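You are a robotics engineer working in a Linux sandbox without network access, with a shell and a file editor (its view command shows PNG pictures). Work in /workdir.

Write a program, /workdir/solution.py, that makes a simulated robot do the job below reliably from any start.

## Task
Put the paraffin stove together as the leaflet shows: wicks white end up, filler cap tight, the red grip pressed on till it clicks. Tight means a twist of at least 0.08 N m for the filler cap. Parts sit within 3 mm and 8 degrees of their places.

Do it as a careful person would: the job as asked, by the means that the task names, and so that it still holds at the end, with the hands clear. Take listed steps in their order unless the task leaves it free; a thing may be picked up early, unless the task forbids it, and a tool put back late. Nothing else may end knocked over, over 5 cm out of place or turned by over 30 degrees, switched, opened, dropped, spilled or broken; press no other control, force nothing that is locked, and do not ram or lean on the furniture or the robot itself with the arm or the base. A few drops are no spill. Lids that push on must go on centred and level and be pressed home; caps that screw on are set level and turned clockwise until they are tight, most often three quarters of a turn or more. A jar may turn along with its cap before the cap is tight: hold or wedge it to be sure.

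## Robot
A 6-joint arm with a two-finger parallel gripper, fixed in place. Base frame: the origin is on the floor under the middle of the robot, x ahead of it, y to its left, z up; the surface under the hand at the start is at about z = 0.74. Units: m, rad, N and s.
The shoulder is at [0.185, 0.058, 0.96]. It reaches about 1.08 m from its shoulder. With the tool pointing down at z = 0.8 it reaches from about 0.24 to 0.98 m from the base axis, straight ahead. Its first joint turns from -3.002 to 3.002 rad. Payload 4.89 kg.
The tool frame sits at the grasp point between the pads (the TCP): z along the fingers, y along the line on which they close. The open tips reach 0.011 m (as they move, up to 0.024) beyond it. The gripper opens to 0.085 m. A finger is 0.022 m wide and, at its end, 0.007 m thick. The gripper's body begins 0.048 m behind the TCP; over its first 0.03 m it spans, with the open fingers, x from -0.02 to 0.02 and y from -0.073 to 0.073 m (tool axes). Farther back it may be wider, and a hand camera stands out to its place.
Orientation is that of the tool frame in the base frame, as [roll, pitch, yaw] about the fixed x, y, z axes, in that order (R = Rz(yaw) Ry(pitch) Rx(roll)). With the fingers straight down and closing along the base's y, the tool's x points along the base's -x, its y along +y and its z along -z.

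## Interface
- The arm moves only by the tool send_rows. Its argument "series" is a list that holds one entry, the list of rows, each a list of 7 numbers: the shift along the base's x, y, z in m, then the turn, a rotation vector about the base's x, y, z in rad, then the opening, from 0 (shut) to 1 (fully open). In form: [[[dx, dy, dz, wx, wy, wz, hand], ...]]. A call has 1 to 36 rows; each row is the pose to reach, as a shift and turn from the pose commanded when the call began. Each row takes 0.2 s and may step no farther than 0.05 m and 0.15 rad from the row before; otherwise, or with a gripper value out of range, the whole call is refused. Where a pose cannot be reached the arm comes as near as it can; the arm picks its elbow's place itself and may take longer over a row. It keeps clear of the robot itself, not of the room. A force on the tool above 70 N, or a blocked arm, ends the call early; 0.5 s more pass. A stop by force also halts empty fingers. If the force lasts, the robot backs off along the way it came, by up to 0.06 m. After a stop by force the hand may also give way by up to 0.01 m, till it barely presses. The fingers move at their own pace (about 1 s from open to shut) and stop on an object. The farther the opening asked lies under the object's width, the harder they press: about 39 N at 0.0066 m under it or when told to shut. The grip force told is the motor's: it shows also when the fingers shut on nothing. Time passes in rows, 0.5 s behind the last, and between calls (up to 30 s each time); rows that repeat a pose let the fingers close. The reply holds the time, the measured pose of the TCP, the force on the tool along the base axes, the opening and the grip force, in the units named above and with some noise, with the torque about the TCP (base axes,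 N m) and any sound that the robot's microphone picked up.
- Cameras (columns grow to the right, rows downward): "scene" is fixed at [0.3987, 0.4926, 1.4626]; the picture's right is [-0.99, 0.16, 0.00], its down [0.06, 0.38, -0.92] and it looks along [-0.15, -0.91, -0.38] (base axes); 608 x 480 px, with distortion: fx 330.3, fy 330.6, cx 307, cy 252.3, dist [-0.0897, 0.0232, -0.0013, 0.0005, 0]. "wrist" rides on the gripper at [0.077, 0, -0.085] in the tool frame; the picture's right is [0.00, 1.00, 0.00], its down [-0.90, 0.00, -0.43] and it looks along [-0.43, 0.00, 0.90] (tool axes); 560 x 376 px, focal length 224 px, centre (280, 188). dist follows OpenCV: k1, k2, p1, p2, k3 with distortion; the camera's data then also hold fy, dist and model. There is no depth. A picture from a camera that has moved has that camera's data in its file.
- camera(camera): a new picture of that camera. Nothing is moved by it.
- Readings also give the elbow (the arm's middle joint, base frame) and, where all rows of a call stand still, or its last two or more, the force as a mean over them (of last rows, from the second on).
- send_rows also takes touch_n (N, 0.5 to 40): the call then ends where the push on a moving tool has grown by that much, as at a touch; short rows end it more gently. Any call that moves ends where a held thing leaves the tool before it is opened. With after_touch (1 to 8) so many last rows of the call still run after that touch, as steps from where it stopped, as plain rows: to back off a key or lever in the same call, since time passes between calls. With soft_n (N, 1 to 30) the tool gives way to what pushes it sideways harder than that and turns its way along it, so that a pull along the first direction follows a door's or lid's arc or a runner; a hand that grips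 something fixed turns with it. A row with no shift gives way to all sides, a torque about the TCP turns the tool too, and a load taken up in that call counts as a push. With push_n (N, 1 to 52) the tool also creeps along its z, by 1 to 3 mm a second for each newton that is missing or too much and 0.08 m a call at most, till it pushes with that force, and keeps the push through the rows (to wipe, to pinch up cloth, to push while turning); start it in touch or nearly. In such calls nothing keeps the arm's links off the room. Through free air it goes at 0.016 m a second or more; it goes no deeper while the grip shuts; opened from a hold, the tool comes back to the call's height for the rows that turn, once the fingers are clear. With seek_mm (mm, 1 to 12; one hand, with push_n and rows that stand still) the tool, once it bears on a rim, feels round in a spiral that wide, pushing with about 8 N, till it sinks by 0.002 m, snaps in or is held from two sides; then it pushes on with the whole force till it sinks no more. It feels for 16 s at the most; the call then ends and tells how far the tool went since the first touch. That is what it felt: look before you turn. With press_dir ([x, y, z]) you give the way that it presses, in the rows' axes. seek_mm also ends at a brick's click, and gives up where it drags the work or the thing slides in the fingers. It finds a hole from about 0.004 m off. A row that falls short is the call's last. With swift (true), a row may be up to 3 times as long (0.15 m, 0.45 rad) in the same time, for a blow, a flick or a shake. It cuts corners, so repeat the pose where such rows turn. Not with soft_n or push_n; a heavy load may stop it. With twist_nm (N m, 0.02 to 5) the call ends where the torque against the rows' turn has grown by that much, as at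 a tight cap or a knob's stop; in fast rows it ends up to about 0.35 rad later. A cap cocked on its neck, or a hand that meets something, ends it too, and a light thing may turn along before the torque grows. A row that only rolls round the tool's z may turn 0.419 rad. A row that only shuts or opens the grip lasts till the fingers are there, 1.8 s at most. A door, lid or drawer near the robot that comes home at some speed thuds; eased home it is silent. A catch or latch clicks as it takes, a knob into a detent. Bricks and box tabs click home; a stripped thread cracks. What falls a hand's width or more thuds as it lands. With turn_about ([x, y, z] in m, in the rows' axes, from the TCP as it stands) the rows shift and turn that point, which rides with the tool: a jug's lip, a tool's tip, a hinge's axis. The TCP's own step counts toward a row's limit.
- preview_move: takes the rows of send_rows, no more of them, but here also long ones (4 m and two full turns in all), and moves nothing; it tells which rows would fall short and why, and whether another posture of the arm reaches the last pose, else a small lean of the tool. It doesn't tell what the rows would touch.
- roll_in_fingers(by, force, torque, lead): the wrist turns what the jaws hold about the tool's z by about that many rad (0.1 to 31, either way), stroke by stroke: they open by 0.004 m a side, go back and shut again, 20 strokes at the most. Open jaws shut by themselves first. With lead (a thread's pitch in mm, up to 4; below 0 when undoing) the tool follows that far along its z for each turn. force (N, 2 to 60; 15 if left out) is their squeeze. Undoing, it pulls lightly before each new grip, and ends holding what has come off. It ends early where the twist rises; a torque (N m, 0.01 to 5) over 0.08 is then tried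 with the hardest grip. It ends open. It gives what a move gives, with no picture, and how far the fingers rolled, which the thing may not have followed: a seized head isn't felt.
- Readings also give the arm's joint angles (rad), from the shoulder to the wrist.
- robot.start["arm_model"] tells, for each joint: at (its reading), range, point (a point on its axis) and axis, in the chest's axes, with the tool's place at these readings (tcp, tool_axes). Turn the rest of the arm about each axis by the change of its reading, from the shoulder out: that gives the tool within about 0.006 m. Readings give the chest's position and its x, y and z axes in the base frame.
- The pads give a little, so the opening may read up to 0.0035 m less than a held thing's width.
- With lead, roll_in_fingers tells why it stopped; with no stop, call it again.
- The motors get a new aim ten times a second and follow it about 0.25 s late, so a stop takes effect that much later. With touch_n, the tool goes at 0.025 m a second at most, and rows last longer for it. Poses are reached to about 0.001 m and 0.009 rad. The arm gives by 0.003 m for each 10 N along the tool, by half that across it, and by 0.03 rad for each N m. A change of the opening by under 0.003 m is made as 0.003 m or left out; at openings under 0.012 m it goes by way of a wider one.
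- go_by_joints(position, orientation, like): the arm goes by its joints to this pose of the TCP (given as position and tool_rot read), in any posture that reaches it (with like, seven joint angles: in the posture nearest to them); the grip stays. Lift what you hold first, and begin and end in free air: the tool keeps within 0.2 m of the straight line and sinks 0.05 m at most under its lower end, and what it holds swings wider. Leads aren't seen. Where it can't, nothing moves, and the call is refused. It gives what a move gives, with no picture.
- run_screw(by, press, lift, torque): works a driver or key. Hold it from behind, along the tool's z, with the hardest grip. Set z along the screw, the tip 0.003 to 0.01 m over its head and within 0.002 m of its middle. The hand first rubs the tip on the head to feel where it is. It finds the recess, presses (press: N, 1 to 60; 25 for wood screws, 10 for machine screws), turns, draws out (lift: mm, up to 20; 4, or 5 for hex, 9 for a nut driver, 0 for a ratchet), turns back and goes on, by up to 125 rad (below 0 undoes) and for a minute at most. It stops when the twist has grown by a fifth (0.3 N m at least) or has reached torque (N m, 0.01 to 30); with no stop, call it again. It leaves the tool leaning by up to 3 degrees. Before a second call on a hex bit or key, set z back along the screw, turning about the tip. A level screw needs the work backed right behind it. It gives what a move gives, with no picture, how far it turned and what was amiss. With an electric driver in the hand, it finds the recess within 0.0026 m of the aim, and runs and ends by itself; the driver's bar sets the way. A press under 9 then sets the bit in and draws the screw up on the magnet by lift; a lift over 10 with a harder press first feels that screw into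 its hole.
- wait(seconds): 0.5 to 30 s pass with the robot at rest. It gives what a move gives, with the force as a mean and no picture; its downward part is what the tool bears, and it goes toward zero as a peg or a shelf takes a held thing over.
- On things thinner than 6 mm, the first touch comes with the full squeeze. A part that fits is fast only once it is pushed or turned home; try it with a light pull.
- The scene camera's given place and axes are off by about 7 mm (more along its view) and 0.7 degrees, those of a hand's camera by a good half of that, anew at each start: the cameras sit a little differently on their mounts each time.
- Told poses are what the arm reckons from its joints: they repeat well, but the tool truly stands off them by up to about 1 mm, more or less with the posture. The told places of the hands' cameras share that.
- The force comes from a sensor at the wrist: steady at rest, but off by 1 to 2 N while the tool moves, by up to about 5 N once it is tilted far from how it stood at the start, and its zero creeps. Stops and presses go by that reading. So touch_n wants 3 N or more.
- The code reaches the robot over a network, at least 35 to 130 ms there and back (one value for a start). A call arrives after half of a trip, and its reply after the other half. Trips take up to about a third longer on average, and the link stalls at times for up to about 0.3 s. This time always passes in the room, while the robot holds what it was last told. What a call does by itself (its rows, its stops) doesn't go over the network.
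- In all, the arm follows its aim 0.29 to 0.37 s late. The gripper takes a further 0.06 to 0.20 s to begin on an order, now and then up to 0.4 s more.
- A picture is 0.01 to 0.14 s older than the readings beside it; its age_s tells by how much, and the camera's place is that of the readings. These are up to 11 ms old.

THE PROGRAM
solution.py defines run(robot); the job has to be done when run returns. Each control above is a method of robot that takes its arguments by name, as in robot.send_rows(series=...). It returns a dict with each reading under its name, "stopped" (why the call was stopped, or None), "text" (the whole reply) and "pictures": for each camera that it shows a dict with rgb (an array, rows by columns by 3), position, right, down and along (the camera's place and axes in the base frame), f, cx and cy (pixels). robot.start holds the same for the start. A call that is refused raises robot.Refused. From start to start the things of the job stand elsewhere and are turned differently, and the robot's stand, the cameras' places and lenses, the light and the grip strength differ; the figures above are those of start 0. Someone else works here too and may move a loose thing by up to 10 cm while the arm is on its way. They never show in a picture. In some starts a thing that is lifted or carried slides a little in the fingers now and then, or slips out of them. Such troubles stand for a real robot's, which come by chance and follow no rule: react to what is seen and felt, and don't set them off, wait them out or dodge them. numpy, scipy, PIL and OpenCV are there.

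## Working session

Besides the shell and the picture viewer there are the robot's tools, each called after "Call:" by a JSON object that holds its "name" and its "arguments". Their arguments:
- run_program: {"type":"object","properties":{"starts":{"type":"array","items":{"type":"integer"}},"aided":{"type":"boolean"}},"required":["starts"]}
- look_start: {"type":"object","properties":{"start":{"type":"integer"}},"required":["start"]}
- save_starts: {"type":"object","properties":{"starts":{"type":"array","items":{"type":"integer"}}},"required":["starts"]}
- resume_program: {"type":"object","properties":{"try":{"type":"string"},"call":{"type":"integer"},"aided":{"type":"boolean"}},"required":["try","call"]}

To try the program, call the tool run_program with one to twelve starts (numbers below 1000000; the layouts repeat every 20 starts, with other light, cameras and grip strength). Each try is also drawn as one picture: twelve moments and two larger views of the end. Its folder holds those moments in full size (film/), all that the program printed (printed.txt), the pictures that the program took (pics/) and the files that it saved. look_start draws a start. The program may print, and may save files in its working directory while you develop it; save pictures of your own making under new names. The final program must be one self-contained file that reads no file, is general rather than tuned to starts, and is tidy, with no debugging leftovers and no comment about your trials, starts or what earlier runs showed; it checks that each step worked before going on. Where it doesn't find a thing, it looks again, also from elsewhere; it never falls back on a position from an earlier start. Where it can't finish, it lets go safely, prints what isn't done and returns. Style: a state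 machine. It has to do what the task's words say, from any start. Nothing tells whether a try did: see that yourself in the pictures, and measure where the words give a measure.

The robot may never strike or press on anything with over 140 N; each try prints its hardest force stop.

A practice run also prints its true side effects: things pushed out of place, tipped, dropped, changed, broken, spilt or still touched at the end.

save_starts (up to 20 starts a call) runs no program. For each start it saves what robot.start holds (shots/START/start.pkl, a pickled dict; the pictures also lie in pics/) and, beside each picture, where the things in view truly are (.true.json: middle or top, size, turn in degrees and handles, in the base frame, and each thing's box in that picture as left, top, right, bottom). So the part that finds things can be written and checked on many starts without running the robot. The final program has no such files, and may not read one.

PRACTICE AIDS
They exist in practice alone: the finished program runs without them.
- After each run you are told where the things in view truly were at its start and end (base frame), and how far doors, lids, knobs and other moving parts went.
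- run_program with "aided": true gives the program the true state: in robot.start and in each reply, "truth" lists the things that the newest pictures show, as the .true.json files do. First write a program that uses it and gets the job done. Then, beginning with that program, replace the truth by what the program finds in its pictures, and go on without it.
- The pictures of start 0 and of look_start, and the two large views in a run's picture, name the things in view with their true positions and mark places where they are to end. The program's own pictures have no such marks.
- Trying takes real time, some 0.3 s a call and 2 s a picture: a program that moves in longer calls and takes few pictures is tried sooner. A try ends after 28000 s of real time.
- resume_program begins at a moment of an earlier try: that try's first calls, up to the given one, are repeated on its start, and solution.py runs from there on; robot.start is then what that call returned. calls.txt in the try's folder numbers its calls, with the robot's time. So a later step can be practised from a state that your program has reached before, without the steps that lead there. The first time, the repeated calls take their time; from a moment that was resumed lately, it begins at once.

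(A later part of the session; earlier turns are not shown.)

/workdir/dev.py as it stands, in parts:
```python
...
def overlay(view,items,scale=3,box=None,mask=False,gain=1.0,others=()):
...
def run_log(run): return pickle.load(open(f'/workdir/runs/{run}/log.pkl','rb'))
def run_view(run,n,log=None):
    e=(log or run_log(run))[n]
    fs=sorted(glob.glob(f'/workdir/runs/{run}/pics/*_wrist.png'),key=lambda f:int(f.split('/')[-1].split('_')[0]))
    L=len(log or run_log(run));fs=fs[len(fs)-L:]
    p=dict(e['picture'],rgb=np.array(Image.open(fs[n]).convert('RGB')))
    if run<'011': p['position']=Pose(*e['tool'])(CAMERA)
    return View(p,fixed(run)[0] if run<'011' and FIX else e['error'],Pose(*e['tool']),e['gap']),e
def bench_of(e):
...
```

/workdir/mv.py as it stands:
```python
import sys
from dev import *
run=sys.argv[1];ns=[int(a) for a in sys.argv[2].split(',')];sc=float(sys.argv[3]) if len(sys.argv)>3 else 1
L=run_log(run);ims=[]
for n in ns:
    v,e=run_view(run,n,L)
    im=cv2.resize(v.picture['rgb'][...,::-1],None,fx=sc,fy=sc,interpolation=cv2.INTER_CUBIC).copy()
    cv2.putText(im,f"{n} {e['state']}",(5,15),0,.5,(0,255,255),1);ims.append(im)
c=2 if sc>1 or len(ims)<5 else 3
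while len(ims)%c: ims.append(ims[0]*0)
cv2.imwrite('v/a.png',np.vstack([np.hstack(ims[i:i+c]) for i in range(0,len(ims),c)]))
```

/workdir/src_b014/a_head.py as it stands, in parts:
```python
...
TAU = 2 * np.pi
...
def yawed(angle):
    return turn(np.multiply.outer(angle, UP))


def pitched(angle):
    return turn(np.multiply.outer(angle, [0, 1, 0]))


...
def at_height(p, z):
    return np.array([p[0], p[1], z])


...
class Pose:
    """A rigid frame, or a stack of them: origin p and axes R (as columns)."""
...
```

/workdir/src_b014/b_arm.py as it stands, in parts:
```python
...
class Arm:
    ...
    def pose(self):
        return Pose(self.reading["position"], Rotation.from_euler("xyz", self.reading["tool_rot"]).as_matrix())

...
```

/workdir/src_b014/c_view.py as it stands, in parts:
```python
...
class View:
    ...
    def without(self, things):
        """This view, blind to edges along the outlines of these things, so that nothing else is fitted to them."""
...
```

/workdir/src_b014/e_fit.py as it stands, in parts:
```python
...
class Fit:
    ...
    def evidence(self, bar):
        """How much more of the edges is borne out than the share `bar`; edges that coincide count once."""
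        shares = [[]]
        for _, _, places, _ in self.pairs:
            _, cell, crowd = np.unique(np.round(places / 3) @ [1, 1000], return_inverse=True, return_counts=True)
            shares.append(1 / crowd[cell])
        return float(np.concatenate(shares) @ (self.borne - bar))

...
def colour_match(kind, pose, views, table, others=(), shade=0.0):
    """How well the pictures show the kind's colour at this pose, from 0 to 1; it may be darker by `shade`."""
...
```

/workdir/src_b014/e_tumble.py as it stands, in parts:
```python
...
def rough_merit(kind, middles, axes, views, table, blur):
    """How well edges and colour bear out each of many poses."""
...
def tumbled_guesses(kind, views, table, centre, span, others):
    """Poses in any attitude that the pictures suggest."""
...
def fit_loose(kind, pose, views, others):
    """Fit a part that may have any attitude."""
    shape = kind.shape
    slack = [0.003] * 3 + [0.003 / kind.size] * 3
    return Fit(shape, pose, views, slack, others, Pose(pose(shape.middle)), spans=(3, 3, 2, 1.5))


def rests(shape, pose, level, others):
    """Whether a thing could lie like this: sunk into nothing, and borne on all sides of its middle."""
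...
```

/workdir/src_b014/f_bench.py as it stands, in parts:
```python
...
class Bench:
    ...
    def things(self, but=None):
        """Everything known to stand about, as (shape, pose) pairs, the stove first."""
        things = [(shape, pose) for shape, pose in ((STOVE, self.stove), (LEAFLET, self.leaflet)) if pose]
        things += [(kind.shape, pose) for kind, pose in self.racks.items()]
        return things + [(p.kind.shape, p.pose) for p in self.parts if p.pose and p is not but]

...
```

Call:
{"name": "run_program", "arguments": {"starts": [80,81,82,83,84,85,86,87,88,89,90,91], "aided": true}}

```text
start 80: the program ran to its end; ended at 1444 s after 577 calls; force stops 0; side effects: none; picture: runs/015_start80/film.png
truly, at the start (base frame, m): stove wick middle [0.641, -0.182, 0.77], turned -135.0 degrees; stove wick middle [0.62, -0.203, 0.77], turned -135.0 degrees; stove wick middle [0.599, -0.224, 0.77], turned -135.0 degrees; stove wick middle [0.578, -0.245, 0.77], turned -135.0 degrees; stove wick middle [0.617, -0.158, 0.77], turned -135.0 degrees; stove wick middle [0.596, -0.179, 0.77], turned -135.0 degrees; stove wick middle [0.575, -0.2, 0.77], turned -135.0 degrees; stove wick middle [0.554, -0.221, 0.77], turned -135.0 degrees; small pierced sleeve middle [0.319, -0.607, 0.777], turned -149.0 degrees; large pierced sleeve middle [0.229, -0.849, 0.78], turned -41.0 degrees; heat shield middle [0.425, -0.765, 0.789], turned -137.0 degrees; flame spreader middle [0.149, -0.75, 0.753], turned 137.0 degrees; stove post middle [0.745, -0.123, 0.816], turned -135.0 degrees; stove post middle [0.771, -0.149, 0.816], turned -135.0 degrees; stove post middle [0.796, -0.174, 0.816], turned -135.0 degrees; pot ring middle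 [0.762, -0.353, 0.75], turned -124.0 degrees
truly, at the end (base frame, m): stove wick middle [0.537, -0.436, 0.824], turned 150.0 degrees; small pierced sleeve middle [0.519, -0.477, 0.867], turned -119.0 degrees; large pierced sleeve middle [0.52, -0.478, 0.87], turned 4.0 degrees; heat shield middle [0.52, -0.477, 0.879], turned -131.0 degrees; flame spreader middle [0.518, -0.478, 0.911], turned -170.0 degrees; stove post middle [0.42, -0.504, 0.871], turned -109.0 degrees; stove post middle [0.546, -0.378, 0.871], turned 124.0 degrees; stove post middle [0.593, -0.551, 0.871], turned -165.0 degrees; pot ring middle [0.51, -0.48, 0.945], turned 105.0 degrees; filler cap middle [0.484, -0.61, 0.805], turned 68.0 degrees; lever grip middle [0.424, -0.382, 0.82], turned -108.0 degrees; stove tank middle [0.504, -0.474, 0.788], turned -135.0 degrees
carry: INDUCED DROP
carry: INDUCED DROP
carry: INDUCED DROP
the small sleeve is not where it was
carry: INDUCED DROP
carry: INDUCED DROP
carry: INDUCED DROP
The stove is put together.

start 81: the program ran to its end; ended at 1677 s after 615 calls; force stops 0; side effects: ps wick4 on the floor; picture: runs/015_start81/film.png
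truly, at the start (base frame, m): stove wick middle [0.606, -0.217, 0.77], turned -135.0 degrees; stove wick middle [0.585, -0.238, 0.77], turned -135.0 degrees; stove wick middle [0.564, -0.26, 0.77], turned -135.0 degrees; stove wick middle [0.542, -0.281, 0.77], turned -135.0 degrees; stove wick middle [0.582, -0.193, 0.77], turned -135.0 degrees; stove wick middle [0.561, -0.214, 0.77], turned -135.0 degrees; stove wick middle [0.54, -0.235, 0.77], turned -135.0 degrees; stove wick middle [0.518, -0.257, 0.77], turned -135.0 degrees; small pierced sleeve middle [0.306, -0.639, 0.777], turned -137.0 degrees; large pierced sleeve middle [0.235, -0.88, 0.78], turned 33.0 degrees; heat shield middle [0.387, -0.769, 0.789], turned -140.0 degrees; flame spreader middle [0.181, -0.713, 0.753], turned 12.0 degrees; stove post middle [0.71, -0.158, 0.816], turned -135.0 degrees; stove post middle [0.735, -0.184, 0.816], turned -135.0 degrees; stove post middle [0.761, -0.209, 0.816], turned -135.0 degrees; pot ring middle [0.68, -0.346, 0.75], turned 138.0 degrees
truly, at the end (base frame, m): stove wick middle [0.502, -0.554, 0.824], turned -165.0 degrees; stove wick middle [0.443, -0.495, 0.824], turned 165.0 degrees; stove wick middle [0.502, -0.471, 0.824], turned 150.0 degrees; stove wick middle [0.526, -0.529, 0.824], turned 150.0 degrees; small pierced sleeve middle [0.485, -0.513, 0.867], turned 34.0 degrees; large pierced sleeve middle [0.484, -0.513, 0.87], turned 78.0 degrees; heat shield middle [0.484, -0.512, 0.879], turned -125.0 degrees; flame spreader middle [0.485, -0.513, 0.911], turned 38.0 degrees; stove post middle [0.385, -0.539, 0.871], turned -105.0 degrees; stove post middle [0.511, -0.413, 0.871], turned 79.0 degrees; stove post middle [0.558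, -0.585, 0.871], turned -165.0 degrees; pot ring middle [0.475, -0.515, 0.945], turned 105.0 degrees; filler cap middle [0.449, -0.645, 0.805], turned -2.0 degrees; lever grip middle [0.389, -0.417, 0.82], turned 27.0 degrees; stove tank middle [0.469, -0.509, 0.788], turned -135.0 degrees
the filler cap is not where it was
the filler cap is not where it was
carry: INDUCED DROP
carry: INDUCED DROP
carry: INDUCED DROP
the wick is nowhere to be seen
carry: INDUCED DROP
carry: INDUCED DROP
carry: INDUCED DROP
The stove is put together.

start 82: the program ran to its end; ended at 1970 s after 675 calls; force stops 0; side effects: ps leg0 on the floor; picture: runs/015_start82/film.png
truly, at the start (base frame, m): stove wick middle [0.677, -0.147, 0.77], turned -135.0 degrees; stove wick middle [0.655, -0.168, 0.77], turned -135.0 degrees; stove wick middle [0.634, -0.189, 0.77], turned -135.0 degrees; stove wick middle [0.613, -0.21, 0.77], turned -135.0 degrees; stove wick middle [0.653, -0.122, 0.77], turned -135.0 degrees; stove wick middle [0.631, -0.144, 0.77], turned -135.0 degrees; stove wick middle [0.61, -0.165, 0.77], turned -135.0 degrees; stove wick middle [0.589, -0.186, 0.77], turned -135.0 degrees; small pierced sleeve middle [0.34, -0.528, 0.777], turned -132.0 degrees; large pierced sleeve middle [0.182, -0.78, 0.78], turned 96.0 degrees; heat shield middle [0.46, -0.743, 0.789], turned -132.0 degrees; flame spreader middle [0.314, -0.656, 0.753], turned 123.0 degrees; stove post middle [0.781, -0.088, 0.816], turned -135.0 degrees; stove post middle [0.806, -0.113, 0.816], turned -135.0 degrees; stove post middle [0.832, -0.139, 0.816], turned -135.0 degrees; pot ring middle [0.811, -0.344, 0.75], turned -130.0 degrees
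truly, at the end (base frame, m): stove wick middle [0.572, -0.401, 0.824], turned 138.0 degrees; small pierced sleeve middle [0.555, -0.443, 0.867], turned -118.0 degrees; large pierced sleeve middle [0.555, -0.442, 0.87], turned 132.0 degrees; heat shield middle [0.555, -0.443, 0.879], turned -102.0 degrees; flame spreader middle [0.555, -0.443, 0.911], turned 153.0 degrees; stove post middle [0.466, -0.026, 0.008], turned -169.0 degrees; stove post middle [0.582, -0.343, 0.871], turned 135.0 degrees; pot ring middle [0.563, -0.449, 0.943], turned -135.0 degrees; lever grip middle [0.459, -0.347, 0.82], turned -93.0 degrees; stove tank middle [0.54, -0.439, 0.788], turned -135.0 degrees
carry: INDUCED DROP
the red grip is not where it was
lift: the wick has left the fingers
lift: the wick has left the fingers
carry: INDUCED DROP
carry: INDUCED DROP
carry: INDUCED DROP
carry: INDUCED DROP
the post is nowhere to be seen
The stove is put together.

start 83: the program ran to its end; ended at 1686 s after 638 calls; force stops 0; side effects: ps inner on the floor; picture: runs/015_start83/film.png
truly, at the start (base frame, m): stove wick middle [0.747, -0.076, 0.77], turned -135.0 degrees; stove wick middle [0.726, -0.097, 0.77], turned -135.0 degrees; stove wick middle [0.705, -0.118, 0.77], turned -135.0 degrees; stove wick middle [0.684, -0.139, 0.77], turned -135.0 degrees; stove wick middle [0.723, -0.052, 0.77], turned -135.0 degrees; stove wick middle [0.702, -0.073, 0.77], turned -135.0 degrees; stove wick middle [0.681, -0.094, 0.77], turned -135.0 degrees; stove wick middle [0.66, -0.115, 0.77], turned -135.0 degrees; small pierced sleeve middle [0.411, -0.475, 0.777], turned -126.0 degrees; large pierced sleeve middle [0.29, -0.73, 0.78], turned -100.0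 degrees; heat shield middle [0.484, -0.611, 0.789], turned 47.0 degrees; flame spreader middle [0.289, -0.503, 0.753], turned 46.0 degrees; stove post middle [0.851, -0.017, 0.816], turned -135.0 degrees; stove post middle [0.877, -0.043, 0.816], turned -135.0 degrees; stove post middle [0.902, -0.068, 0.816], turned -135.0 degrees; pot ring middle [0.874, -0.233, 0.75], turned -142.0 degrees
truly, at the end (base frame, m): stove wick middle [0.643, -0.413, 0.824], turned -150.0 degrees; stove wick middle [0.643, -0.329, 0.824], turned 146.0 degrees; stove wick middle [0.668, -0.354, 0.824], turned 165.0 degrees; stove wick middle [0.667, -0.389, 0.824], turned 165.0 degrees; small pierced sleeve middle [0.633, 0.458, 0.033], turned 76.0 degrees; large pierced sleeve middle [0.625, -0.371, 0.87], turned -71.0 degrees; heat shield middle [0.626, -0.372, 0.879], turned 65.0 degrees; flame spreader middle [0.627, -0.373, 0.849], turned 93.0 degrees; stove post middle [0.526, -0.398, 0.871], turned -160.0 degrees; stove post middle [0.653, -0.272, 0.871], turned 146.0 degrees; stove post middle [0.698, -0.445, 0.871], turned -168.0 degrees; pot ring middle [0.632, -0.379, 0.945], turned -135.0 degrees; filler cap middle [0.59, -0.504, 0.805], turned -23.0 degrees; lever grip middle [0.53, -0.276, 0.82], turned -28.0 degrees; stove tank middle [0.61, -0.368, 0.788], turned -135.0 degrees
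carry: INDUCED DROP
carry: INDUCED DROP
carry: INDUCED DROP
carry: INDUCED DROP
the small sleeve is nowhere to be seen
approach: there is no way to get at the flame spreader
approach: there is no way to get at the flame spreader
approach: there is no way to get at the flame spreader
approach: there is no way to get at the flame spreader
carry: INDUCED DROP
carry: INDUCED DROP
The stove is put together.

start 84: the program ran to its end; ended at 1274 s after 515 calls; force stops 0; side effects: none; picture: runs/015_start84/film.png
truly, at the start (base frame, m): stove wick middle [0.677, -0.076, 0.77], turned -135.0 degrees; stove wick middle [0.655, -0.097, 0.77], turned -135.0 degrees; stove wick middle [0.634, -0.118, 0.77], turned -135.0 degrees; stove wick middle [0.613, -0.139, 0.77], turned -135.0 degrees; stove wick middle [0.653, -0.052, 0.77], turned -135.0 degrees; stove wick middle [0.631, -0.073, 0.77], turned -135.0 degrees; stove wick middle [0.61, -0.094, 0.77], turned -135.0 degrees; stove wick middle [0.589, -0.115, 0.77], turned -135.0 degrees; small pierced sleeve middle [0.375, -0.482, 0.777], turned -142.0 degrees; large pierced sleeve middle [0.316, -0.738, 0.78], turned -139.0 degrees; heat shield middle [0.462, -0.635, 0.789], turned -134.0 degrees; flame spreader middle [0.238, -0.456, 0.753], turned -77.0 degrees; stove post middle [0.781, -0.017, 0.816], turned -135.0 degrees; stove post middle [0.806, -0.043, 0.816], turned -135.0 degrees; stove post middle [0.832, -0.068, 0.816], turned -135.0 degrees; pot ring middle [0.84, -0.28, 0.75], turned -135.0 degrees
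truly, at the end (base frame, m): stove wick middle [0.572, -0.329, 0.824], turned 165.0 degrees; stove wick middle [0.596, -0.387, 0.824], turned 165.0 degrees; small pierced sleeve middle [0.554, -0.37, 0.867], turned -109.0 degrees; large pierced sleeve middle [0.555, -0.371, 0.87], turned -91.0 degrees; heat shield middle [0.555, -0.37, 0.879], turned -104.0 degrees; flame spreader middle [0.555, -0.37, 0.911], turned -48.0 degrees; stove post middle [0.455, -0.397, 0.871], turned -120.0 degrees; stove post middle [0.582, -0.271, 0.871], turned 122.0 degrees; stove post middle [0.628, -0.443, 0.871], turned -165.0 degrees; pot ring middle [0.562, -0.378, 0.945], turned -135.0 degrees; filler cap middle [0.519, -0.503, 0.805], turned -112.0 degrees; lever grip middle [0.46, -0.275, 0.82], turned -13.0 degrees; stove tank middle [0.539, -0.367, 0.788], turned -135.0 degrees
carry: INDUCED DROP
carry: INDUCED DROP
carry: INDUCED DROP
carry: INDUCED DROP
carry: INDUCED DROP
carry: INDUCED DROP
The stove is put together.

start 85: the program ran to its end; ended at 1196 s after 481 calls; force stops 0; side effects: none; picture: runs/015_start85/film.png
truly, at the start (base frame, m): stove wick middle [0.712, -0.323, 0.77], turned -135.0 degrees; stove wick middle [0.691, -0.345, 0.77], turned -135.0 degrees; stove wick middle [0.67, -0.366, 0.77], turned -135.0 degrees; stove wick middle [0.648, -0.387, 0.77], turned -135.0 degrees; stove wick middle [0.688, -0.299, 0.77], turned -135.0 degrees; stove wick middle [0.667, -0.32, 0.77], turned -135.0 degrees; stove wick middle [0.646, -0.342, 0.77], turned -135.0 degrees; stove wick middle [0.624, -0.363, 0.77], turned -135.0 degrees; small pierced sleeve middle [0.414, -0.739, 0.777], turned -157.0 degrees;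 large pierced sleeve middle [0.318, -0.969, 0.78], turned 114.0 degrees; heat shield middle [0.488, -0.883, 0.789], turned -137.0 degrees; flame spreader middle [0.247, -0.825, 0.753], turned 125.0 degrees; stove post middle [0.816, -0.265, 0.816], turned -135.0 degrees; stove post middle [0.841, -0.29, 0.816], turned -135.0 degrees; stove post middle [0.867, -0.316, 0.816], turned -135.0 degrees; pot ring middle [0.836, -0.499, 0.75], turned -149.0 degrees
truly, at the end (base frame, m): stove wick middle [0.608, -0.577, 0.824], turned 150.0 degrees; small pierced sleeve middle [0.59, -0.619, 0.867], turned -142.0 degrees; large pierced sleeve middle [0.59, -0.619, 0.87], turned 128.0 degrees; heat shield middle [0.591, -0.619, 0.879], turned -61.0 degrees; flame spreader middle [0.59, -0.619, 0.911], turned 150.0 degrees; stove post middle [0.491, -0.646, 0.871], turned -105.0 degrees; stove post middle [0.617, -0.52, 0.871], turned -143.0 degrees; pot ring middle [0.597, -0.626, 0.945], turned -135.0 degrees; lever grip middle [0.495, -0.523, 0.82], turned 107.0 degrees; stove tank middle [0.575, -0.616, 0.788], turned -135.0 degrees
carry: INDUCED DROP
lift: the wick has left the fingers
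lift: the wick has left the fingers
carry: INDUCED DROP
carry: INDUCED DROP
carry: INDUCED DROP
The stove is put together.

start 86: the program ran to its end; ended at 1622 s after 618 calls; force stops 0; side effects: none; picture: runs/015_start86/film.png
truly, at the start (base frame, m): stove wick middle [0.818, -0.147, 0.77], turned -135.0 degrees; stove wick middle [0.797, -0.168, 0.77], turned -135.0 degrees; stove wick middle [0.776, -0.189, 0.77], turned -135.0 degrees; stove wick middle [0.754, -0.21, 0.77], turned -135.0 degrees; stove wick middle [0.794, -0.122, 0.77], turned -135.0 degrees; stove wick middle [0.773, -0.144, 0.77], turned -135.0 degrees; stove wick middle [0.752, -0.165, 0.77], turned -135.0 degrees; stove wick middle [0.73, -0.186, 0.77], turned -135.0 degrees; small pierced sleeve middle [0.495, -0.527, 0.777], turned 40.0 degrees; large pierced sleeve middle [0.352, -0.781, 0.78], turned 46.0 degrees; heat shield middle [0.588, -0.692, 0.789], turned -138.0 degrees; flame spreader middle [0.352, -0.608, 0.753], turned 144.0 degrees; stove post middle [0.922, -0.088, 0.816], turned -135.0 degrees; stove post middle [0.947, -0.113, 0.816], turned -135.0 degrees; stove post middle [0.973, -0.139, 0.816], turned -135.0 degrees; pot ring middle [0.89, -0.265, 0.75], turned -128.0 degrees
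truly, at the end (base frame, m): stove wick middle [0.714, -0.401, 0.824], turned 165.0 degrees; small pierced sleeve middle [0.696, -0.442, 0.867], turned 54.0 degrees; large pierced sleeve middle [0.696, -0.443, 0.87], turned 67.0 degrees; heat shield middle [0.696, -0.443, 0.879], turned -124.0 degrees; flame spreader middle [0.696, -0.442, 0.911], turned 174.0 degrees; stove post middle [0.723, -0.343, 0.871], turned 120.0 degrees; stove post middle [0.597, -0.469, 0.871], turned -79.0 degrees; stove post middle [0.769, -0.515, 0.871], turned -150.0 degrees; pot ring middle [0.704, -0.45, 0.945], turned -135.0 degrees; filler cap middle [0.66, -0.574, 0.805], turned -55.0 degrees; lever grip middle [0.517, -0.628, 0.751], turned -27.0 degrees; stove tank middle [0.681, -0.439, 0.788], turned -135.0 degrees; stove leaflet middle [0.866, -0.701, 0.873], turned -135.0 degrees
carry: INDUCED DROP
the red grip is nowhere to be seen
carry: INDUCED DROP
carry: INDUCED DROP
carry: INDUCED DROP
carry: INDUCED DROP
carry: stopped in row 16: the held thing left the tool; the commanded pose is now the measured one
carry: INDUCED DROP
The stove is put together.

start 87: the program ran to its end; ended at 1595 s after 575 calls; force stops 0; side effects: none; picture: runs/015_start87/film.png
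truly, at the start (base frame, m): stove wick middle [0.677, -0.217, 0.77], turned -135.0 degrees; stove wick middle [0.655, -0.238, 0.77], turned -135.0 degrees; stove wick middle [0.634, -0.26, 0.77], turned -135.0 degrees; stove wick middle [0.613, -0.281, 0.77], turned -135.0 degrees; stove wick middle [0.653, -0.193, 0.77], turned -135.0 degrees; stove wick middle [0.631, -0.214, 0.77], turned -135.0 degrees; stove wick middle [0.61, -0.236, 0.77], turned -135.0 degrees; stove wick middle [0.589, -0.257, 0.77], turned -135.0 degrees; small pierced sleeve middle [0.402, -0.685, 0.777], turned -125.0 degrees; large pierced sleeve middle [0.176, -0.778, 0.78], turned -41.0 degrees; heat shield middle [0.464, -0.898, 0.789], turned -155.0 degrees; flame spreader middle [0.24, -0.651, 0.753], turned -141.0 degrees; stove post middle [0.781, -0.159, 0.816], turned -135.0 degrees; stove post middle [0.806, -0.184, 0.816], turned -135.0 degrees; stove post middle [0.832, -0.209, 0.816], turned -135.0 degrees; pot ring middle [0.773, -0.351, 0.75], turned -130.0 degrees
truly, at the end (base frame, m): stove wick middle [0.572, -0.472, 0.824], turned 150.0 degrees; small pierced sleeve middle [0.555, -0.513, 0.867], turned -110.0 degrees; large pierced sleeve middle [0.555, -0.514, 0.87], turned -11.0 degrees; heat shield middle [0.554, -0.513, 0.879], turned 158.0 degrees; flame spreader middle [0.555, -0.513, 0.911], turned -111.0 degrees; stove post middle [0.455, -0.54, 0.871], turned -117.0 degrees; stove post middle [0.582, -0.414, 0.871], turned 135.0 degrees; stove post middle [0.628, -0.586, 0.871], turned -165.0 degrees; pot ring middle [0.749, -0.339, 0.75], turned 23.0 degrees; filler cap middle [0.519, -0.645, 0.805], turned -88.0 degrees; lever grip middle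 [0.459, -0.417, 0.82], turned -109.0 degrees; stove tank middle [0.539, -0.51, 0.788], turned -135.0 degrees
carry: INDUCED DROP
carry: INDUCED DROP
carry: INDUCED DROP
carry: INDUCED DROP
lift: the post has left the fingers
carry: INDUCED DROP
approach: there is no way to get at the pot ring
approach: there is no way to get at the pot ring
approach: there is no way to get at the pot ring
approach: there is no way to get at the pot ring
approach: there is no way to get at the pot ring
approach: there is no way to get at the pot ring
approach: there is no way to get at the pot ring
approach: there is no way to get at the pot ring
The stove is put together.

start 88: the program ran to its end; ended at 1346 s after 514 calls; force stops 0; side effects: none; picture: runs/015_start88/film.png
truly, at the start (base frame, m): stove wick middle [0.712, -0.252, 0.77], turned -135.0 degrees; stove wick middle [0.691, -0.274, 0.77], turned -135.0 degrees; stove wick middle [0.67, -0.295, 0.77], turned -135.0 degrees; stove wick middle [0.648, -0.316, 0.77], turned -135.0 degrees; stove wick middle [0.688, -0.228, 0.77], turned -135.0 degrees; stove wick middle [0.667, -0.25, 0.77], turned -135.0 degrees; stove wick middle [0.646, -0.271, 0.77], turned -135.0 degrees; stove wick middle [0.624, -0.292, 0.77], turned -135.0 degrees; small pierced sleeve middle [0.199, -0.773, 0.777], turned 167.0 degrees; large pierced sleeve middle [0.312, -0.966, 0.78], turned 20.0 degrees; heat shield middle [0.498, -0.803, 0.789], turned -134.0 degrees; flame spreader middle [0.301, -0.666, 0.753], turned -117.0 degrees; stove post middle [0.816, -0.194, 0.816], turned -135.0 degrees; stove post middle [0.841, -0.219, 0.816], turned -135.0 degrees; stove post middle [0.867, -0.245, 0.816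], turned -135.0 degrees; pot ring middle [0.834, -0.403, 0.75], turned -140.0 degrees
truly, at the end (base frame, m): stove wick middle [0.607, -0.507, 0.824], turned 150.0 degrees; small pierced sleeve middle [0.591, -0.549, 0.867], turned -163.0 degrees; large pierced sleeve middle [0.591, -0.549, 0.87], turned 3.0 degrees; heat shield middle [0.59, -0.548, 0.879], turned -133.0 degrees; flame spreader middle [0.591, -0.548, 0.911], turned 6.0 degrees; stove post middle [0.617, -0.449, 0.871], turned 135.0 degrees; stove post middle [0.491, -0.575, 0.871], turned 60.0 degrees; pot ring middle [0.598, -0.556, 0.945], turned -135.0 degrees; filler cap middle [0.555, -0.681, 0.805], turned 168.0 degrees; lever grip middle [0.495, -0.453, 0.82], turned -100.0 degrees; stove tank middle [0.575, -0.545, 0.788], turned -135.0 degrees
carry: INDUCED DROP
carry: INDUCED DROP
carry: INDUCED DROP
carry: INDUCED DROP
carry: INDUCED DROP
carry: INDUCED DROP
The stove is put together.

start 89: the program ran to its end; ended at 1192 s after 465 calls; force stops 0; side effects: none; picture: runs/015_start89/film.png
truly, at the start (base frame, m): stove wick middle [0.641, -0.182, 0.77], turned -135.0 degrees; stove wick middle [0.62, -0.203, 0.77], turned -135.0 degrees; stove wick middle [0.599, -0.224, 0.77], turned -135.0 degrees; stove wick middle [0.578, -0.245, 0.77], turned -135.0 degrees; stove wick middle [0.617, -0.158, 0.77], turned -135.0 degrees; stove wick middle [0.596, -0.179, 0.77], turned -135.0 degrees; stove wick middle [0.575, -0.2, 0.77], turned -135.0 degrees; stove wick middle [0.554, -0.221, 0.77], turned -135.0 degrees; small pierced sleeve middle [0.332, -0.614, 0.777], turned 18.0 degrees; large pierced sleeve middle [0.253, -0.832, 0.78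], turned -128.0 degrees; heat shield middle [0.429, -0.727, 0.789], turned -131.0 degrees; flame spreader middle [0.24, -0.532, 0.753], turned 14.0 degrees; stove post middle [0.745, -0.123, 0.816], turned -135.0 degrees; stove post middle [0.771, -0.148, 0.816], turned -135.0 degrees; stove post middle [0.796, -0.174, 0.816], turned -135.0 degrees; pot ring middle [0.736, -0.344, 0.75], turned -127.0 degrees
truly, at the end (base frame, m): stove wick middle [0.481, -0.457, 0.824], turned 136.0 degrees; stove wick middle [0.54, -0.434, 0.824], turned 150.0 degrees; stove wick middle [0.564, -0.493, 0.824], turned 149.0 degrees; small pierced sleeve middle [0.522, -0.475, 0.867], turned 34.0 degrees; large pierced sleeve middle [0.522, -0.476, 0.87], turned -84.0 degrees; heat shield middle [0.522, -0.475, 0.879], turned -101.0 degrees; flame spreader middle [0.522, -0.476, 0.911], turned 43.0 degrees; stove post middle [0.594, -0.549, 0.871], turned -166.0 degrees; stove post middle [0.551, -0.376, 0.871], turned 134.0 degrees; stove post middle [0.423, -0.501, 0.871], turned -169.0 degrees; pot ring middle [0.529, -0.483, 0.945], turned -136.0 degrees; filler cap middle [0.485, -0.607, 0.805], turned 27.0 degrees; lever grip middle [0.428, -0.379, 0.82], turned -64.0 degrees; stove tank middle [0.507, -0.472, 0.788], turned -136.0 degrees
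the filler cap is not where it was
carry: INDUCED DROP
carry: INDUCED DROP
carry: INDUCED DROP
carry: INDUCED DROP
carry: INDUCED DROP
carry: INDUCED DROP
insert: the post has left the fingers
The stove is put together.

start 90: the program ran to its end; ended at 1621 s after 612 calls; force stops 0; side effects: none; picture: runs/015_start90/film.png
truly, at the start (base frame, m): stove wick middle [0.712, -0.111, 0.77], turned -135.0 degrees; stove wick middle [0.691, -0.132, 0.77], turned -135.0 degrees; stove wick middle [0.67, -0.153, 0.77], turned -135.0 degrees; stove wick middle [0.648, -0.175, 0.77], turned -135.0 degrees; stove wick middle [0.688, -0.087, 0.77], turned -135.0 degrees; stove wick middle [0.667, -0.108, 0.77], turned -135.0 degrees; stove wick middle [0.646, -0.129, 0.77], turned -135.0 degrees; stove wick middle [0.624, -0.151, 0.77], turned -135.0 degrees; small pierced sleeve middle [0.695, -0.554, 0.777], turned 116.0 degrees; large pierced sleeve middle [0.23, -0.667, 0.78], turned 35.0 degrees; heat shield middle [0.482, -0.666, 0.789], turned -135.0 degrees; flame spreader middle [0.293, -0.462, 0.753], turned -168.0 degrees; stove post middle [0.816, -0.052, 0.816], turned -135.0 degrees; stove post middle [0.841, -0.078, 0.816], turned -135.0 degrees; stove post middle [0.867, -0.103, 0.816], turned -135.0 degrees; pot ring middle [0.859, -0.315, 0.75], turned -50.0 degrees
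truly, at the end (base frame, m): stove wick middle [0.573, -0.365, 0.824], turned -149.0 degrees; stove wick middle [0.608, -0.365, 0.824], turned 166.0 degrees; stove wick middle [0.632, -0.424, 0.824], turned 165.0 degrees; small pierced sleeve middle [0.591, -0.407, 0.867], turned 101.0 degrees; large pierced sleeve middle [0.591, -0.407, 0.87], turned 16.0 degrees; heat shield middle [0.591, -0.406, 0.879], turned -128.0 degrees; flame spreader middle [0.59, -0.407, 0.911], turned -138.0 degrees; stove post middle [0.491, -0.433, 0.871], turned -120.0 degrees; stove post middle [0.617, -0.307, 0.871], turned 30.0 degrees; stove post middle [0.663, -0.479, 0.871], turned -165.0 degrees; pot ring middle [0.594, -0.398, 0.945], turned -15.0 degrees; filler cap middle [0.555, -0.539, 0.805], turned 66.0 degrees; lever grip middle [0.495, -0.311, 0.82], turned -169.0 degrees; stove tank middle [0.575, -0.404, 0.788], turned -135.0 degrees
carry: INDUCED DROP
carry: INDUCED DROP
carry: INDUCED DROP
carry: INDUCED DROP
set_aside: stopped in row 15: the held thing left the tool; the commanded pose is now the measured one
carry: INDUCED DROP
carry: INDUCED DROP
the large sleeve doesn't show in its place
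lift: the post has left the fingers
The stove is put together.

start 91: the program ran to its end; ended at 3650 s after 1825 calls; force stops 0; side effects: none; picture: runs/015_start91/film.png
truly, at the start (base frame, m): stove wick middle [0.783, -0.111, 0.77], turned -135.0 degrees; stove wick middle [0.762, -0.132, 0.77], turned -135.0 degrees; stove wick middle [0.74, -0.153, 0.77], turned -135.0 degrees; stove wick middle [0.719, -0.175, 0.77], turned -135.0 degrees; stove wick middle [0.759, -0.087, 0.77], turned -135.0 degrees; stove wick middle [0.738, -0.108, 0.77], turned -135.0 degrees; stove wick middle [0.716, -0.129, 0.77], turned -135.0 degrees; stove wick middle [0.695, -0.151, 0.77], turned -135.0 degrees; small pierced sleeve middle [0.527, -0.561, 0.777], turned -131.0 degrees; large pierced sleeve middle [0.255, -0.712, 0.78], turned 135.0 degrees; heat shield middle [0.597, -0.74, 0.789], turned -133.0 degrees; flame spreader middle [0.422, -0.507, 0.753], turned 127.0 degrees; stove post middle [0.887, -0.052, 0.816], turned -135.0 degrees; stove post middle [0.912, -0.078, 0.816], turned -135.0 degrees; stove post middle [0.938, -0.103, 0.816], turned -135.0 degrees; pot ring middle [0.899, -0.285, 0.75], turned -123.0 degrees
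truly, at the end (base frame, m): stove wick middle [0.645, -0.364, 0.824], turned -141.0 degrees; stove wick middle [0.679, -0.364, 0.824], turned 165.0 degrees; stove wick middle [0.703, -0.423, 0.824], turned 165.0 degrees; small pierced sleeve middle [0.66, -0.407, 0.876], turned -120.0 degrees; large pierced sleeve middle [0.662, -0.406, 0.87], turned 179.0 degrees; heat shield middle [0.662, -0.405, 0.879], turned -89.0 degrees; flame spreader middle [0.349, -0.573, 0.753], turned -78.0 degrees; stove post middle [0.562, -0.431, 0.871], turned -121.0 degrees; stove post middle [0.685, -0.307, 0.871], turned 123.0 degrees; stove post middle [0.733, -0.483, 0.871], turned -166.0 degrees; pot ring middle [0.739, -0.393, 0.904], turned -119.0 degrees; filler cap middle [0.625, -0.538, 0.805], turned -17.0 degrees; lever grip middle [0.567, -0.309, 0.82], turned -125.0 degrees; stove tank middle [0.646, -0.403, 0.788], turned -136.0 degrees
carry: INDUCED DROP
carry: INDUCED DROP
take: the fingers met something on the way to the wick
take: the fingers met something on the way to the wick
take: the fingers met something on the way to the wick
take: the fingers met something on the way to the wick
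take: the fingers met something on the way to the wick
take: the fingers met something on the way to the wick
take: the fingers met something on the way to the wick
take: the fingers met something on the way to the wick
carry: INDUCED DROP
take: the fingers met something on the way to the wick
insert: the small sleeve doesn't go into its seat
insert: the small sleeve doesn't go into its seat
insert: the small sleeve doesn't go into its seat
carry: stopped in row 4: the held thing left the tool; the commanded pose is now the measured one
insert: the small sleeve doesn't go into its seat
insert: the small sleeve doesn't go into its seat
carry: INDUCED DROP
insert: the flame spreader doesn't go into its seat
insert: the flame spreader doesn't go into its seat
insert: the flame spreader doesn't go into its seat
insert: the flame spreader doesn't go into its seat
insert: the flame spreader doesn't go into its seat
insert: the flame spreader doesn't go into its seat
insert: the flame spreader doesn't go into its seat
insert: the flame spreader doesn't go into its seat
carry: INDUCED DROP
carry: INDUCED DROP
the pot ring is nowhere to be seen
The stove is put together.
```

```bash
cd /workdir; for s in 86 87 91; do echo == $s; grep -nE '^[a-z]|FALLEN|PLAN|!!|pic |SKIP' runs/015_start$s/trace.txt > /tmp/t$s.txt; done; awk '/carry red grip/{f=1} f' /tmp/t86.txt | head -80 | cut -c1-230 | grep -v 'pic' ; echo; awk '/carry pot ring/{f=1} f' /tmp/t87.txt | head -32 | cut -c1-200
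```

```text
== 86
== 87
== 91
93:carry red grip#1
96:  !! Trouble('INDUCED DROP')
97:recover red grip#1
99:inspect red grip#1
100:hunt red grip#1
115:     FALLEN s0.70 m21 c0.94 t65 [507.9 -623.5 755.7] 
116:inspect red grip#1
129:     FALLEN 
130:inspect red grip#1
131:hunt red grip#1
146:     FALLEN 
147:inspect red grip#1
148:hunt red grip#1
163:     FALLEN s0.57 m22 c1.00 t8 [508.7 -623.4 752.6] 
164:inspect red grip#1
177:     FALLEN 
178:inspect red grip#1
179:hunt red grip#1
194:     FALLEN s0.79 m18 c1.00 t118 [508.6 -622.6 753.6] 
195:inspect red grip#1
208:     FALLEN 
209:inspect red grip#1
210:hunt red grip#1
211:give_up red grip#1
213:SKIPPED
214:approach wick#2
215:     PLAN cost 2.1 usual direct slant 0 lean 0 tcp [0.0 0.0 68.3]
220:take wick#2
224:lift wick#2
226:carry wick#2
229:  !! Trouble('INDUCED DROP')
230:recover wick#2
232:inspect wick#2
233:hunt wick#2
248:     FALLEN s0.83 m31 c0.56 t86 [734.5 -199.7 765.1] (true [-0.5 -1.3 1.9] t90) ; s0.70 m5 c0.88 t102 [926.8 -95.4 775.5] (true [-108.8 -51.6 -5.5] t0) ; s0.48 m4 c0.69 t0 [738.0 -424.1 823.4] (true [-4.0 223.1 -56.4] t90)
249:inspect wick#2

929:carry pot ring#17
932:  !! Trouble('INDUCED DROP')
933:recover pot ring#17
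935:inspect pot ring#17
936:hunt pot ring#17
939:   pic 124
941:   pic 125
943:   pic 126
945:   pic 127
948:   pic 128
951:     FALLEN s0.84 m443 c0.88 t180 [744.2 -328.8 750.4] (true [4.8 -10.2 -0.4] t180)
952:inspect pot ring#17
954:   pic 129
956:   pic 130
958:   pic 131
960:   pic 132
962:   pic 133
965:     FALLEN s0.78 m313 c0.84 t180 [744.5 -329.0 750.6] (true [4.5 -10.0 -0.6] t180)
966:approach pot ring#17
967:     PLAN None
968:  !! Trouble('there is no way to get at the pot ring')
969:recover pot ring#17
970:inspect pot ring#17
972:   pic 134
974:   pic 135
976:   pic 136
978:   pic 137
980:   pic 138
983:     FALLEN s0.77 m317 c0.85 t180 [744.3 -329.0 750.5] (true [4.7 -10.0 -0.5] t180)
984:approach pot ring#17
985:     PLAN None
986:  !! Trouble('there is no way to get at the pot ring')
```

```bash
cd /workdir; awk '/carry red grip/{f=1} f' /tmp/t86.txt | head -22 | tr '\n' ' ' | cut -c1-600; python3 mv.py 015_start86 15,16,17,18,19,20; cp v/a.png v/b.png; python3 mv.py 015_start87 129,130,131,132
```

```text
93:carry red grip#1 96:  !! Trouble('INDUCED DROP') 97:recover red grip#1 99:inspect red grip#1 100:hunt red grip#1 103:   pic 10 105:   pic 11 107:   pic 12 109:   pic 13 112:   pic 14 115:     FALLEN s0.70 m21 c0.94 t65 [507.9 -623.5 755.7]  116:inspect red grip#1 118:   pic 15 120:   pic 16 122:   pic 17 124:   pic 18 126:   pic 19 129:     FALLEN  130:inspect red grip#1 131:hunt red grip#1 134:   pic 20 136:   pic 21 
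```

View /workdir/v/b.png

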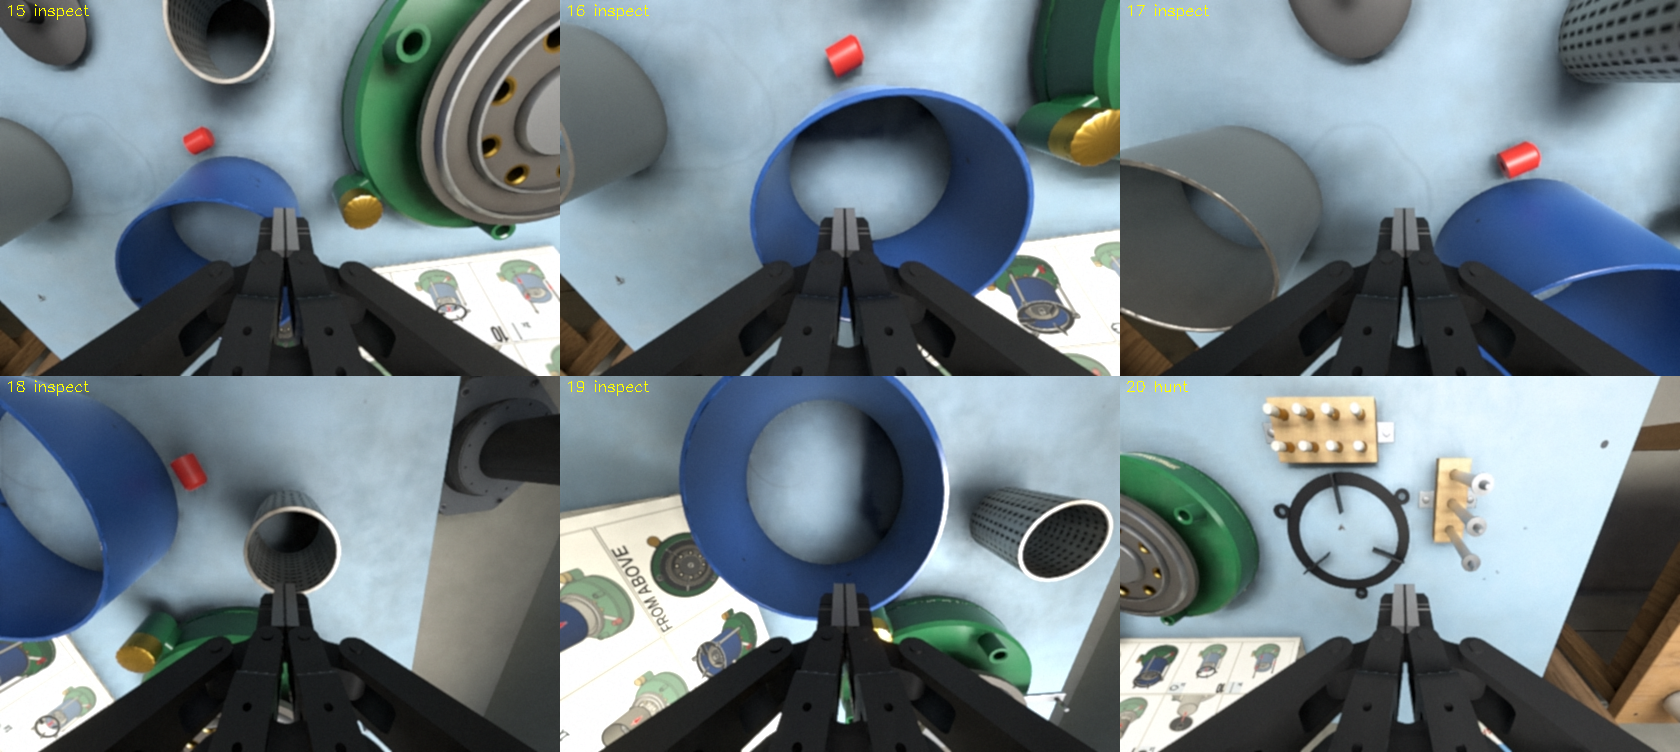

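View /workdir/v/a.png

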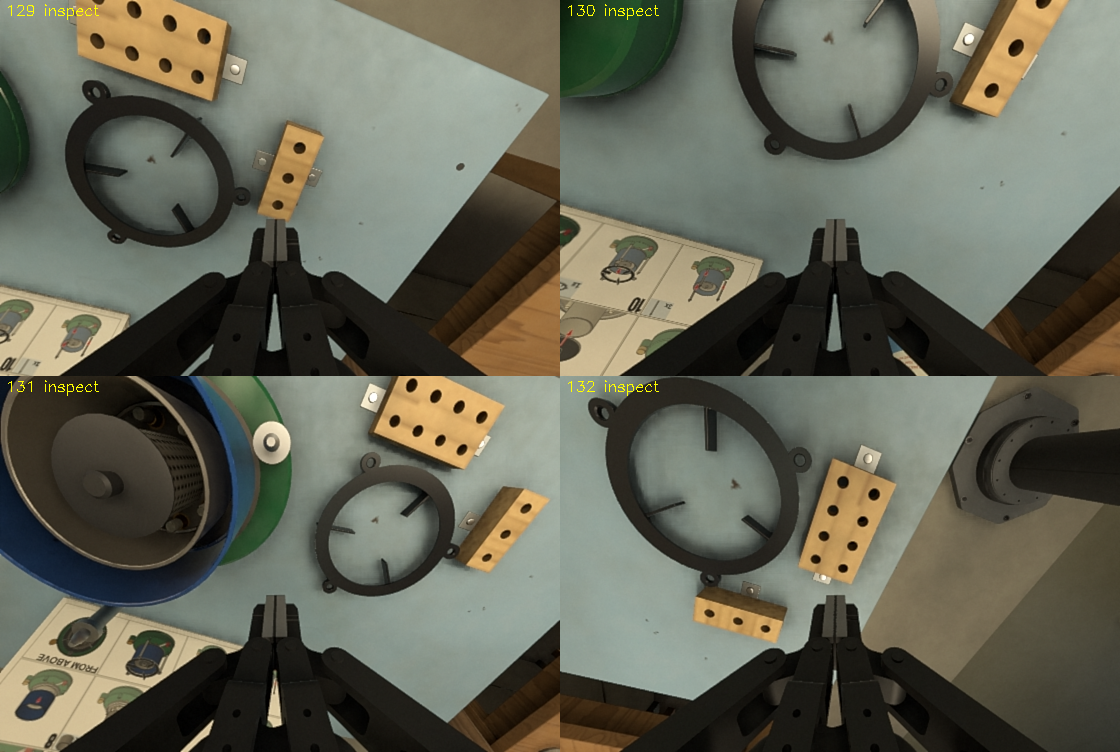

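```bash
cd /workdir; grep -E 'camera|search' runs/015_start86/trace.txt | head -14; cat > t48.py <<'E'
exec(open('/workdir/eps.py').read().split("if __name__")[0])
run='015_start86';L=run_log(run);ns=range(15,20)
e=L[15];b=bench_of(e);part=b.parts[1];K=part.kind;clue=part.pose;part.pose=None
V=[run_view(run,n,L)[0] for n in ns];o=b.things();B=[v.without(o) for v in V]
print([ (t['name'],t['centre']) for t in e['truth']])
G=tumbled_guesses(K,B,e['table'],at_height(clue(K.shape.middle),b.level),K.size+.07,o);print(len(G))
for g in [clue]+G[::3]:
    f=fit_loose(K,g,B,o);print(f.pose(K.shape.middle),'t%.0f'%np.degrees(f.pose.tilt),'%.2f'%f.support,f.count,'%.0f'%f.evidence(.55),'%.2f'%colour_match(K,f.pose,V,e['table'],o,.3),rests(K.shape,f.pose,b.level,o))
ims=[overlay(v,[(K.shape,f.pose)],4,280) for v in V];cv2.imwrite('v/a.png',np.hstack(ims))
E
python3 t48.py; awk '/!! Trouble..INDUCED/{c++} c==2' /tmp/t91.txt | head -40 | cut -c1-200
```

```text
     search stove ('sup 0.76', '[694.4 -436.5 738.5]', '135')
     camera sup 0.77 [-1.5 3.4 0.6 -3.1 -3.4 -1.1]
     search wick rack ('sup 0.58', '[773.5 -165.5 739.4]', '45')
     search post rack ('sup 0.77', '[947.9 -111.9 739.4]', '135')
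     search heat shield ('sup 0.75', '[588.5 -691.8 739.4]', '0')
     search large sleeve ('sup 0.76', '[352.8 -780.1 739.4]', '0')
     search small sleeve ('sup 0.82', '[495.7 -527.0 739.4]', '0')
     search pot ring ('sup 0.92', '[881.5 -257.3 739.4]', '22')
     search flame spreader ('sup 0.87', '[352.5 -606.3 739.4]', '0')
     search filler cap ('sup 0.65', '[445.0 -452.7 739.4]', '0')
     search red grip ('sup 0.73', '[471.9 -639.1 739.4]', '0')
[('stove wick', [0.818, -0.147, 0.77]), ('stove wick', [0.797, -0.168, 0.77]), ('stove wick', [0.776, -0.189, 0.77]), ('stove wick', [0.754, -0.21, 0.77]), ('stove wick', [0.794, -0.122, 0.77]), ('stove wick', [0.773, -0.144, 0.77]), ('stove wick', [0.752, -0.165, 0.77]), ('stove wick', [0.73, -0.186, 0.77]), ('small pierced sleeve', [0.495, -0.527, 0.777]), ('large pierced sleeve', [0.352, -0.781, 0.78]), ('heat shield', [0.588, -0.692, 0.789]), ('flame spreader', [0.352, -0.608, 0.753]), ('stove post', [0.922, -0.088, 0.816]), ('stove post', [0.947, -0.113, 0.816]), ('stove post', [0.973, -0.139, 0.816]), ('pot ring', [0.89, -0.265, 0.75])]
30
[ 0.5084 -0.6231  0.756 ] t67 0.49 278 -29 1.00 True
[ 0.5083 -0.6225  0.7565] t66 0.46 248 -24 1.00 False
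[ 0.508  -0.6222  0.7565] t61 0.38 218 -34 1.00 True
[ 0.5079 -0.6222  0.7573] t65 0.44 244 -31 1.00 False
[ 0.5086 -0.6227  0.7558] t66 0.47 245 -22 1.00 True
[ 0.5076 -0.623   0.7576] t60 0.41 224 -28 1.00 False
[ 0.5088 -0.6227  0.7556] t66 0.49 279 -25 1.00 True
[ 0.5091 -0.6225  0.7551] t67 0.51 276 -23 1.00 True
[ 0.5048 -0.6215  0.7565] t113 0.39 353 -36 0.92 True
[ 0.5085 -0.6228  0.7559] t66 0.47 243 -25 1.00 True
[ 0.5045 -0.6214  0.7571] t114 0.44 386 -23 0.89 True
220:  !! Trouble('INDUCED DROP')
221:recover wick#3
223:inspect wick#3
224:hunt wick#3
227:   pic 28
229:   pic 29
231:   pic 30
233:   pic 31
236:   pic 32
239:     FALLEN s0.79 m39 c0.82 t88 [629.5 -391.2 834.7] (true [0.5 -0.8 0.3] t90) ; s0.67 m8 c0.87 t119 [901.4 -99.1 765.9] (true [-118.4 -11.9 4.1] t0) ; s0.74 m7 c0.48 t94 [882.6 -71.4 773.7] (true
240:inspect wick#3
242:   pic 33
244:   pic 34
246:   pic 35
248:   pic 36
250:   pic 37
253:     FALLEN s0.84 m43 c0.76 t90 [629.8 -391.1 835.8] (true [0.2 -0.9 -0.8] t90)
254:approach wick#3
255:     PLAN cost 12.3 rescue direct slant 61 lean 30 tcp [-17.6 0.0 66.5]
258:take wick#3
261:  !! Trouble('the fingers met something on the way to the wick')
262:recover wick#3
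265:inspect wick#3
267:   pic 38
269:   pic 39
271:   pic 40
273:   pic 41
275:   pic 42
278:     FALLEN s0.81 m30 c0.58 t90 [629.9 -391.0 835.7] (true [0.1 -0.0 -0.7] t90)
279:approach wick#3
280:     PLAN cost 13.5 rescue direct slant 34 lean 60 tcp [22.5 0.0 55.7]
282:take wick#3
285:  !! Trouble('the fingers met something on the way to the wick')
286:recover wick#3
289:inspect wick#3
291:   pic 43
293:   pic 44
295:   pic 45
297:   pic 46
299:   pic 47
```

View /workdir/v/a.png

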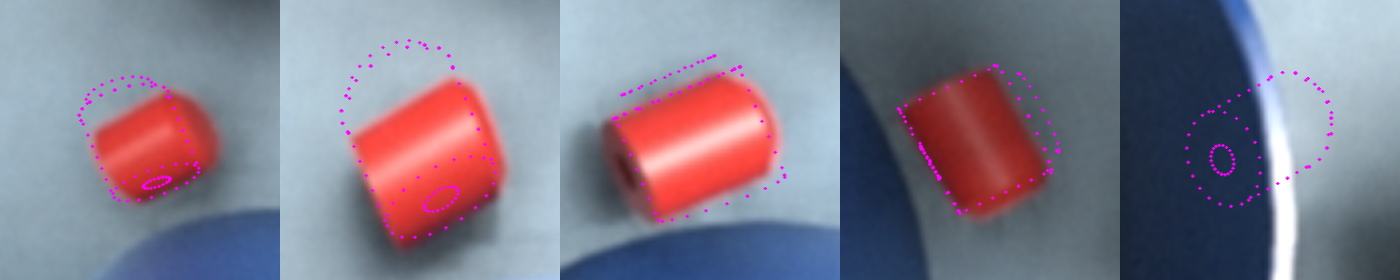

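```bash
cd /workdir; cat > t48.py <<'E'
exec(open('/workdir/eps.py').read().split("if __name__")[0])
run='015_start86';L=run_log(run)
IM=[]
for n0 in [n for n in range(15,60) if L[n]['state']=='inspect' and L[n-1]['state']=='hunt' and L[n]['part']==1]:
  ns=range(n0,n0+5)
  e=L[n0];b=bench_of(e);part=b.parts[1];K=part.kind;clue=part.pose;part.pose=None
  V=[run_view(run,n,L)[0] for n in ns];o=b.things();B=[v.without(o) for v in V]
  F=[]
  for a in np.arange(24)*TAU/24:
    R=yawed(a)@pitched(np.pi/2);F.append(fit_loose(K,Pose(np.array([.509,-.623,.7505])-R@K.shape.middle,R),B,o))
  f=max(F,key=lambda f:f.evidence(.55));print(n0,[round(L[n]['t']) for n in ns],f.pose(K.shape.middle),'t%.0f'%np.degrees(f.pose.tilt),'%.2f'%f.support,f.count,'%.0f'%f.evidence(.55),'%.2f'%colour_match(K,f.pose,V,e['table'],o,.3),rests(K.shape,f.pose,b.level,o))
  print([rough_merit(K,f.pose(K.shape.middle)[None],f.pose.R[None],B,e['table'],bl) for bl in (4,3,2,1)],[rough_merit(K,clue(K.shape.middle)[None],clue.R[None],B,e['table'],bl) for bl in (4,3,2,1)])
  IM.append(np.hstack([overlay(v,[(K.shape,f.pose)],4,280) for v in V]))
cv2.imwrite('v/a.png',np.vstack(IM))
E
python3 t48.py
```

```text
15 [202, 205, 208, 212, 216] [ 0.5091 -0.6228  0.7505] t91 0.79 290 44 1.00 True
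[array([0.1664]), array([0.1608]), array([0.1634]), array([0.1806])] [array([0.1964]), array([0.1833]), array([0.173]), array([0.165])]
30 [292, 294, 297, 302, 305] [ 0.509  -0.6228  0.7507] t91 0.77 285 44 1.00 True
[array([0.1679]), array([0.1624]), array([0.165]), array([0.1818])] [array([0.1785]), array([0.1623]), array([0.1436]), array([0.1258])]
40 [352, 354, 357, 362, 365] [ 0.509  -0.6229  0.7504] t92 0.78 286 45 1.00 True
[array([0.1695]), array([0.1642]), array([0.1673]), array([0.1853])] [array([0.1561]), array([0.1483]), array([0.1447]), array([0.1485])]
```

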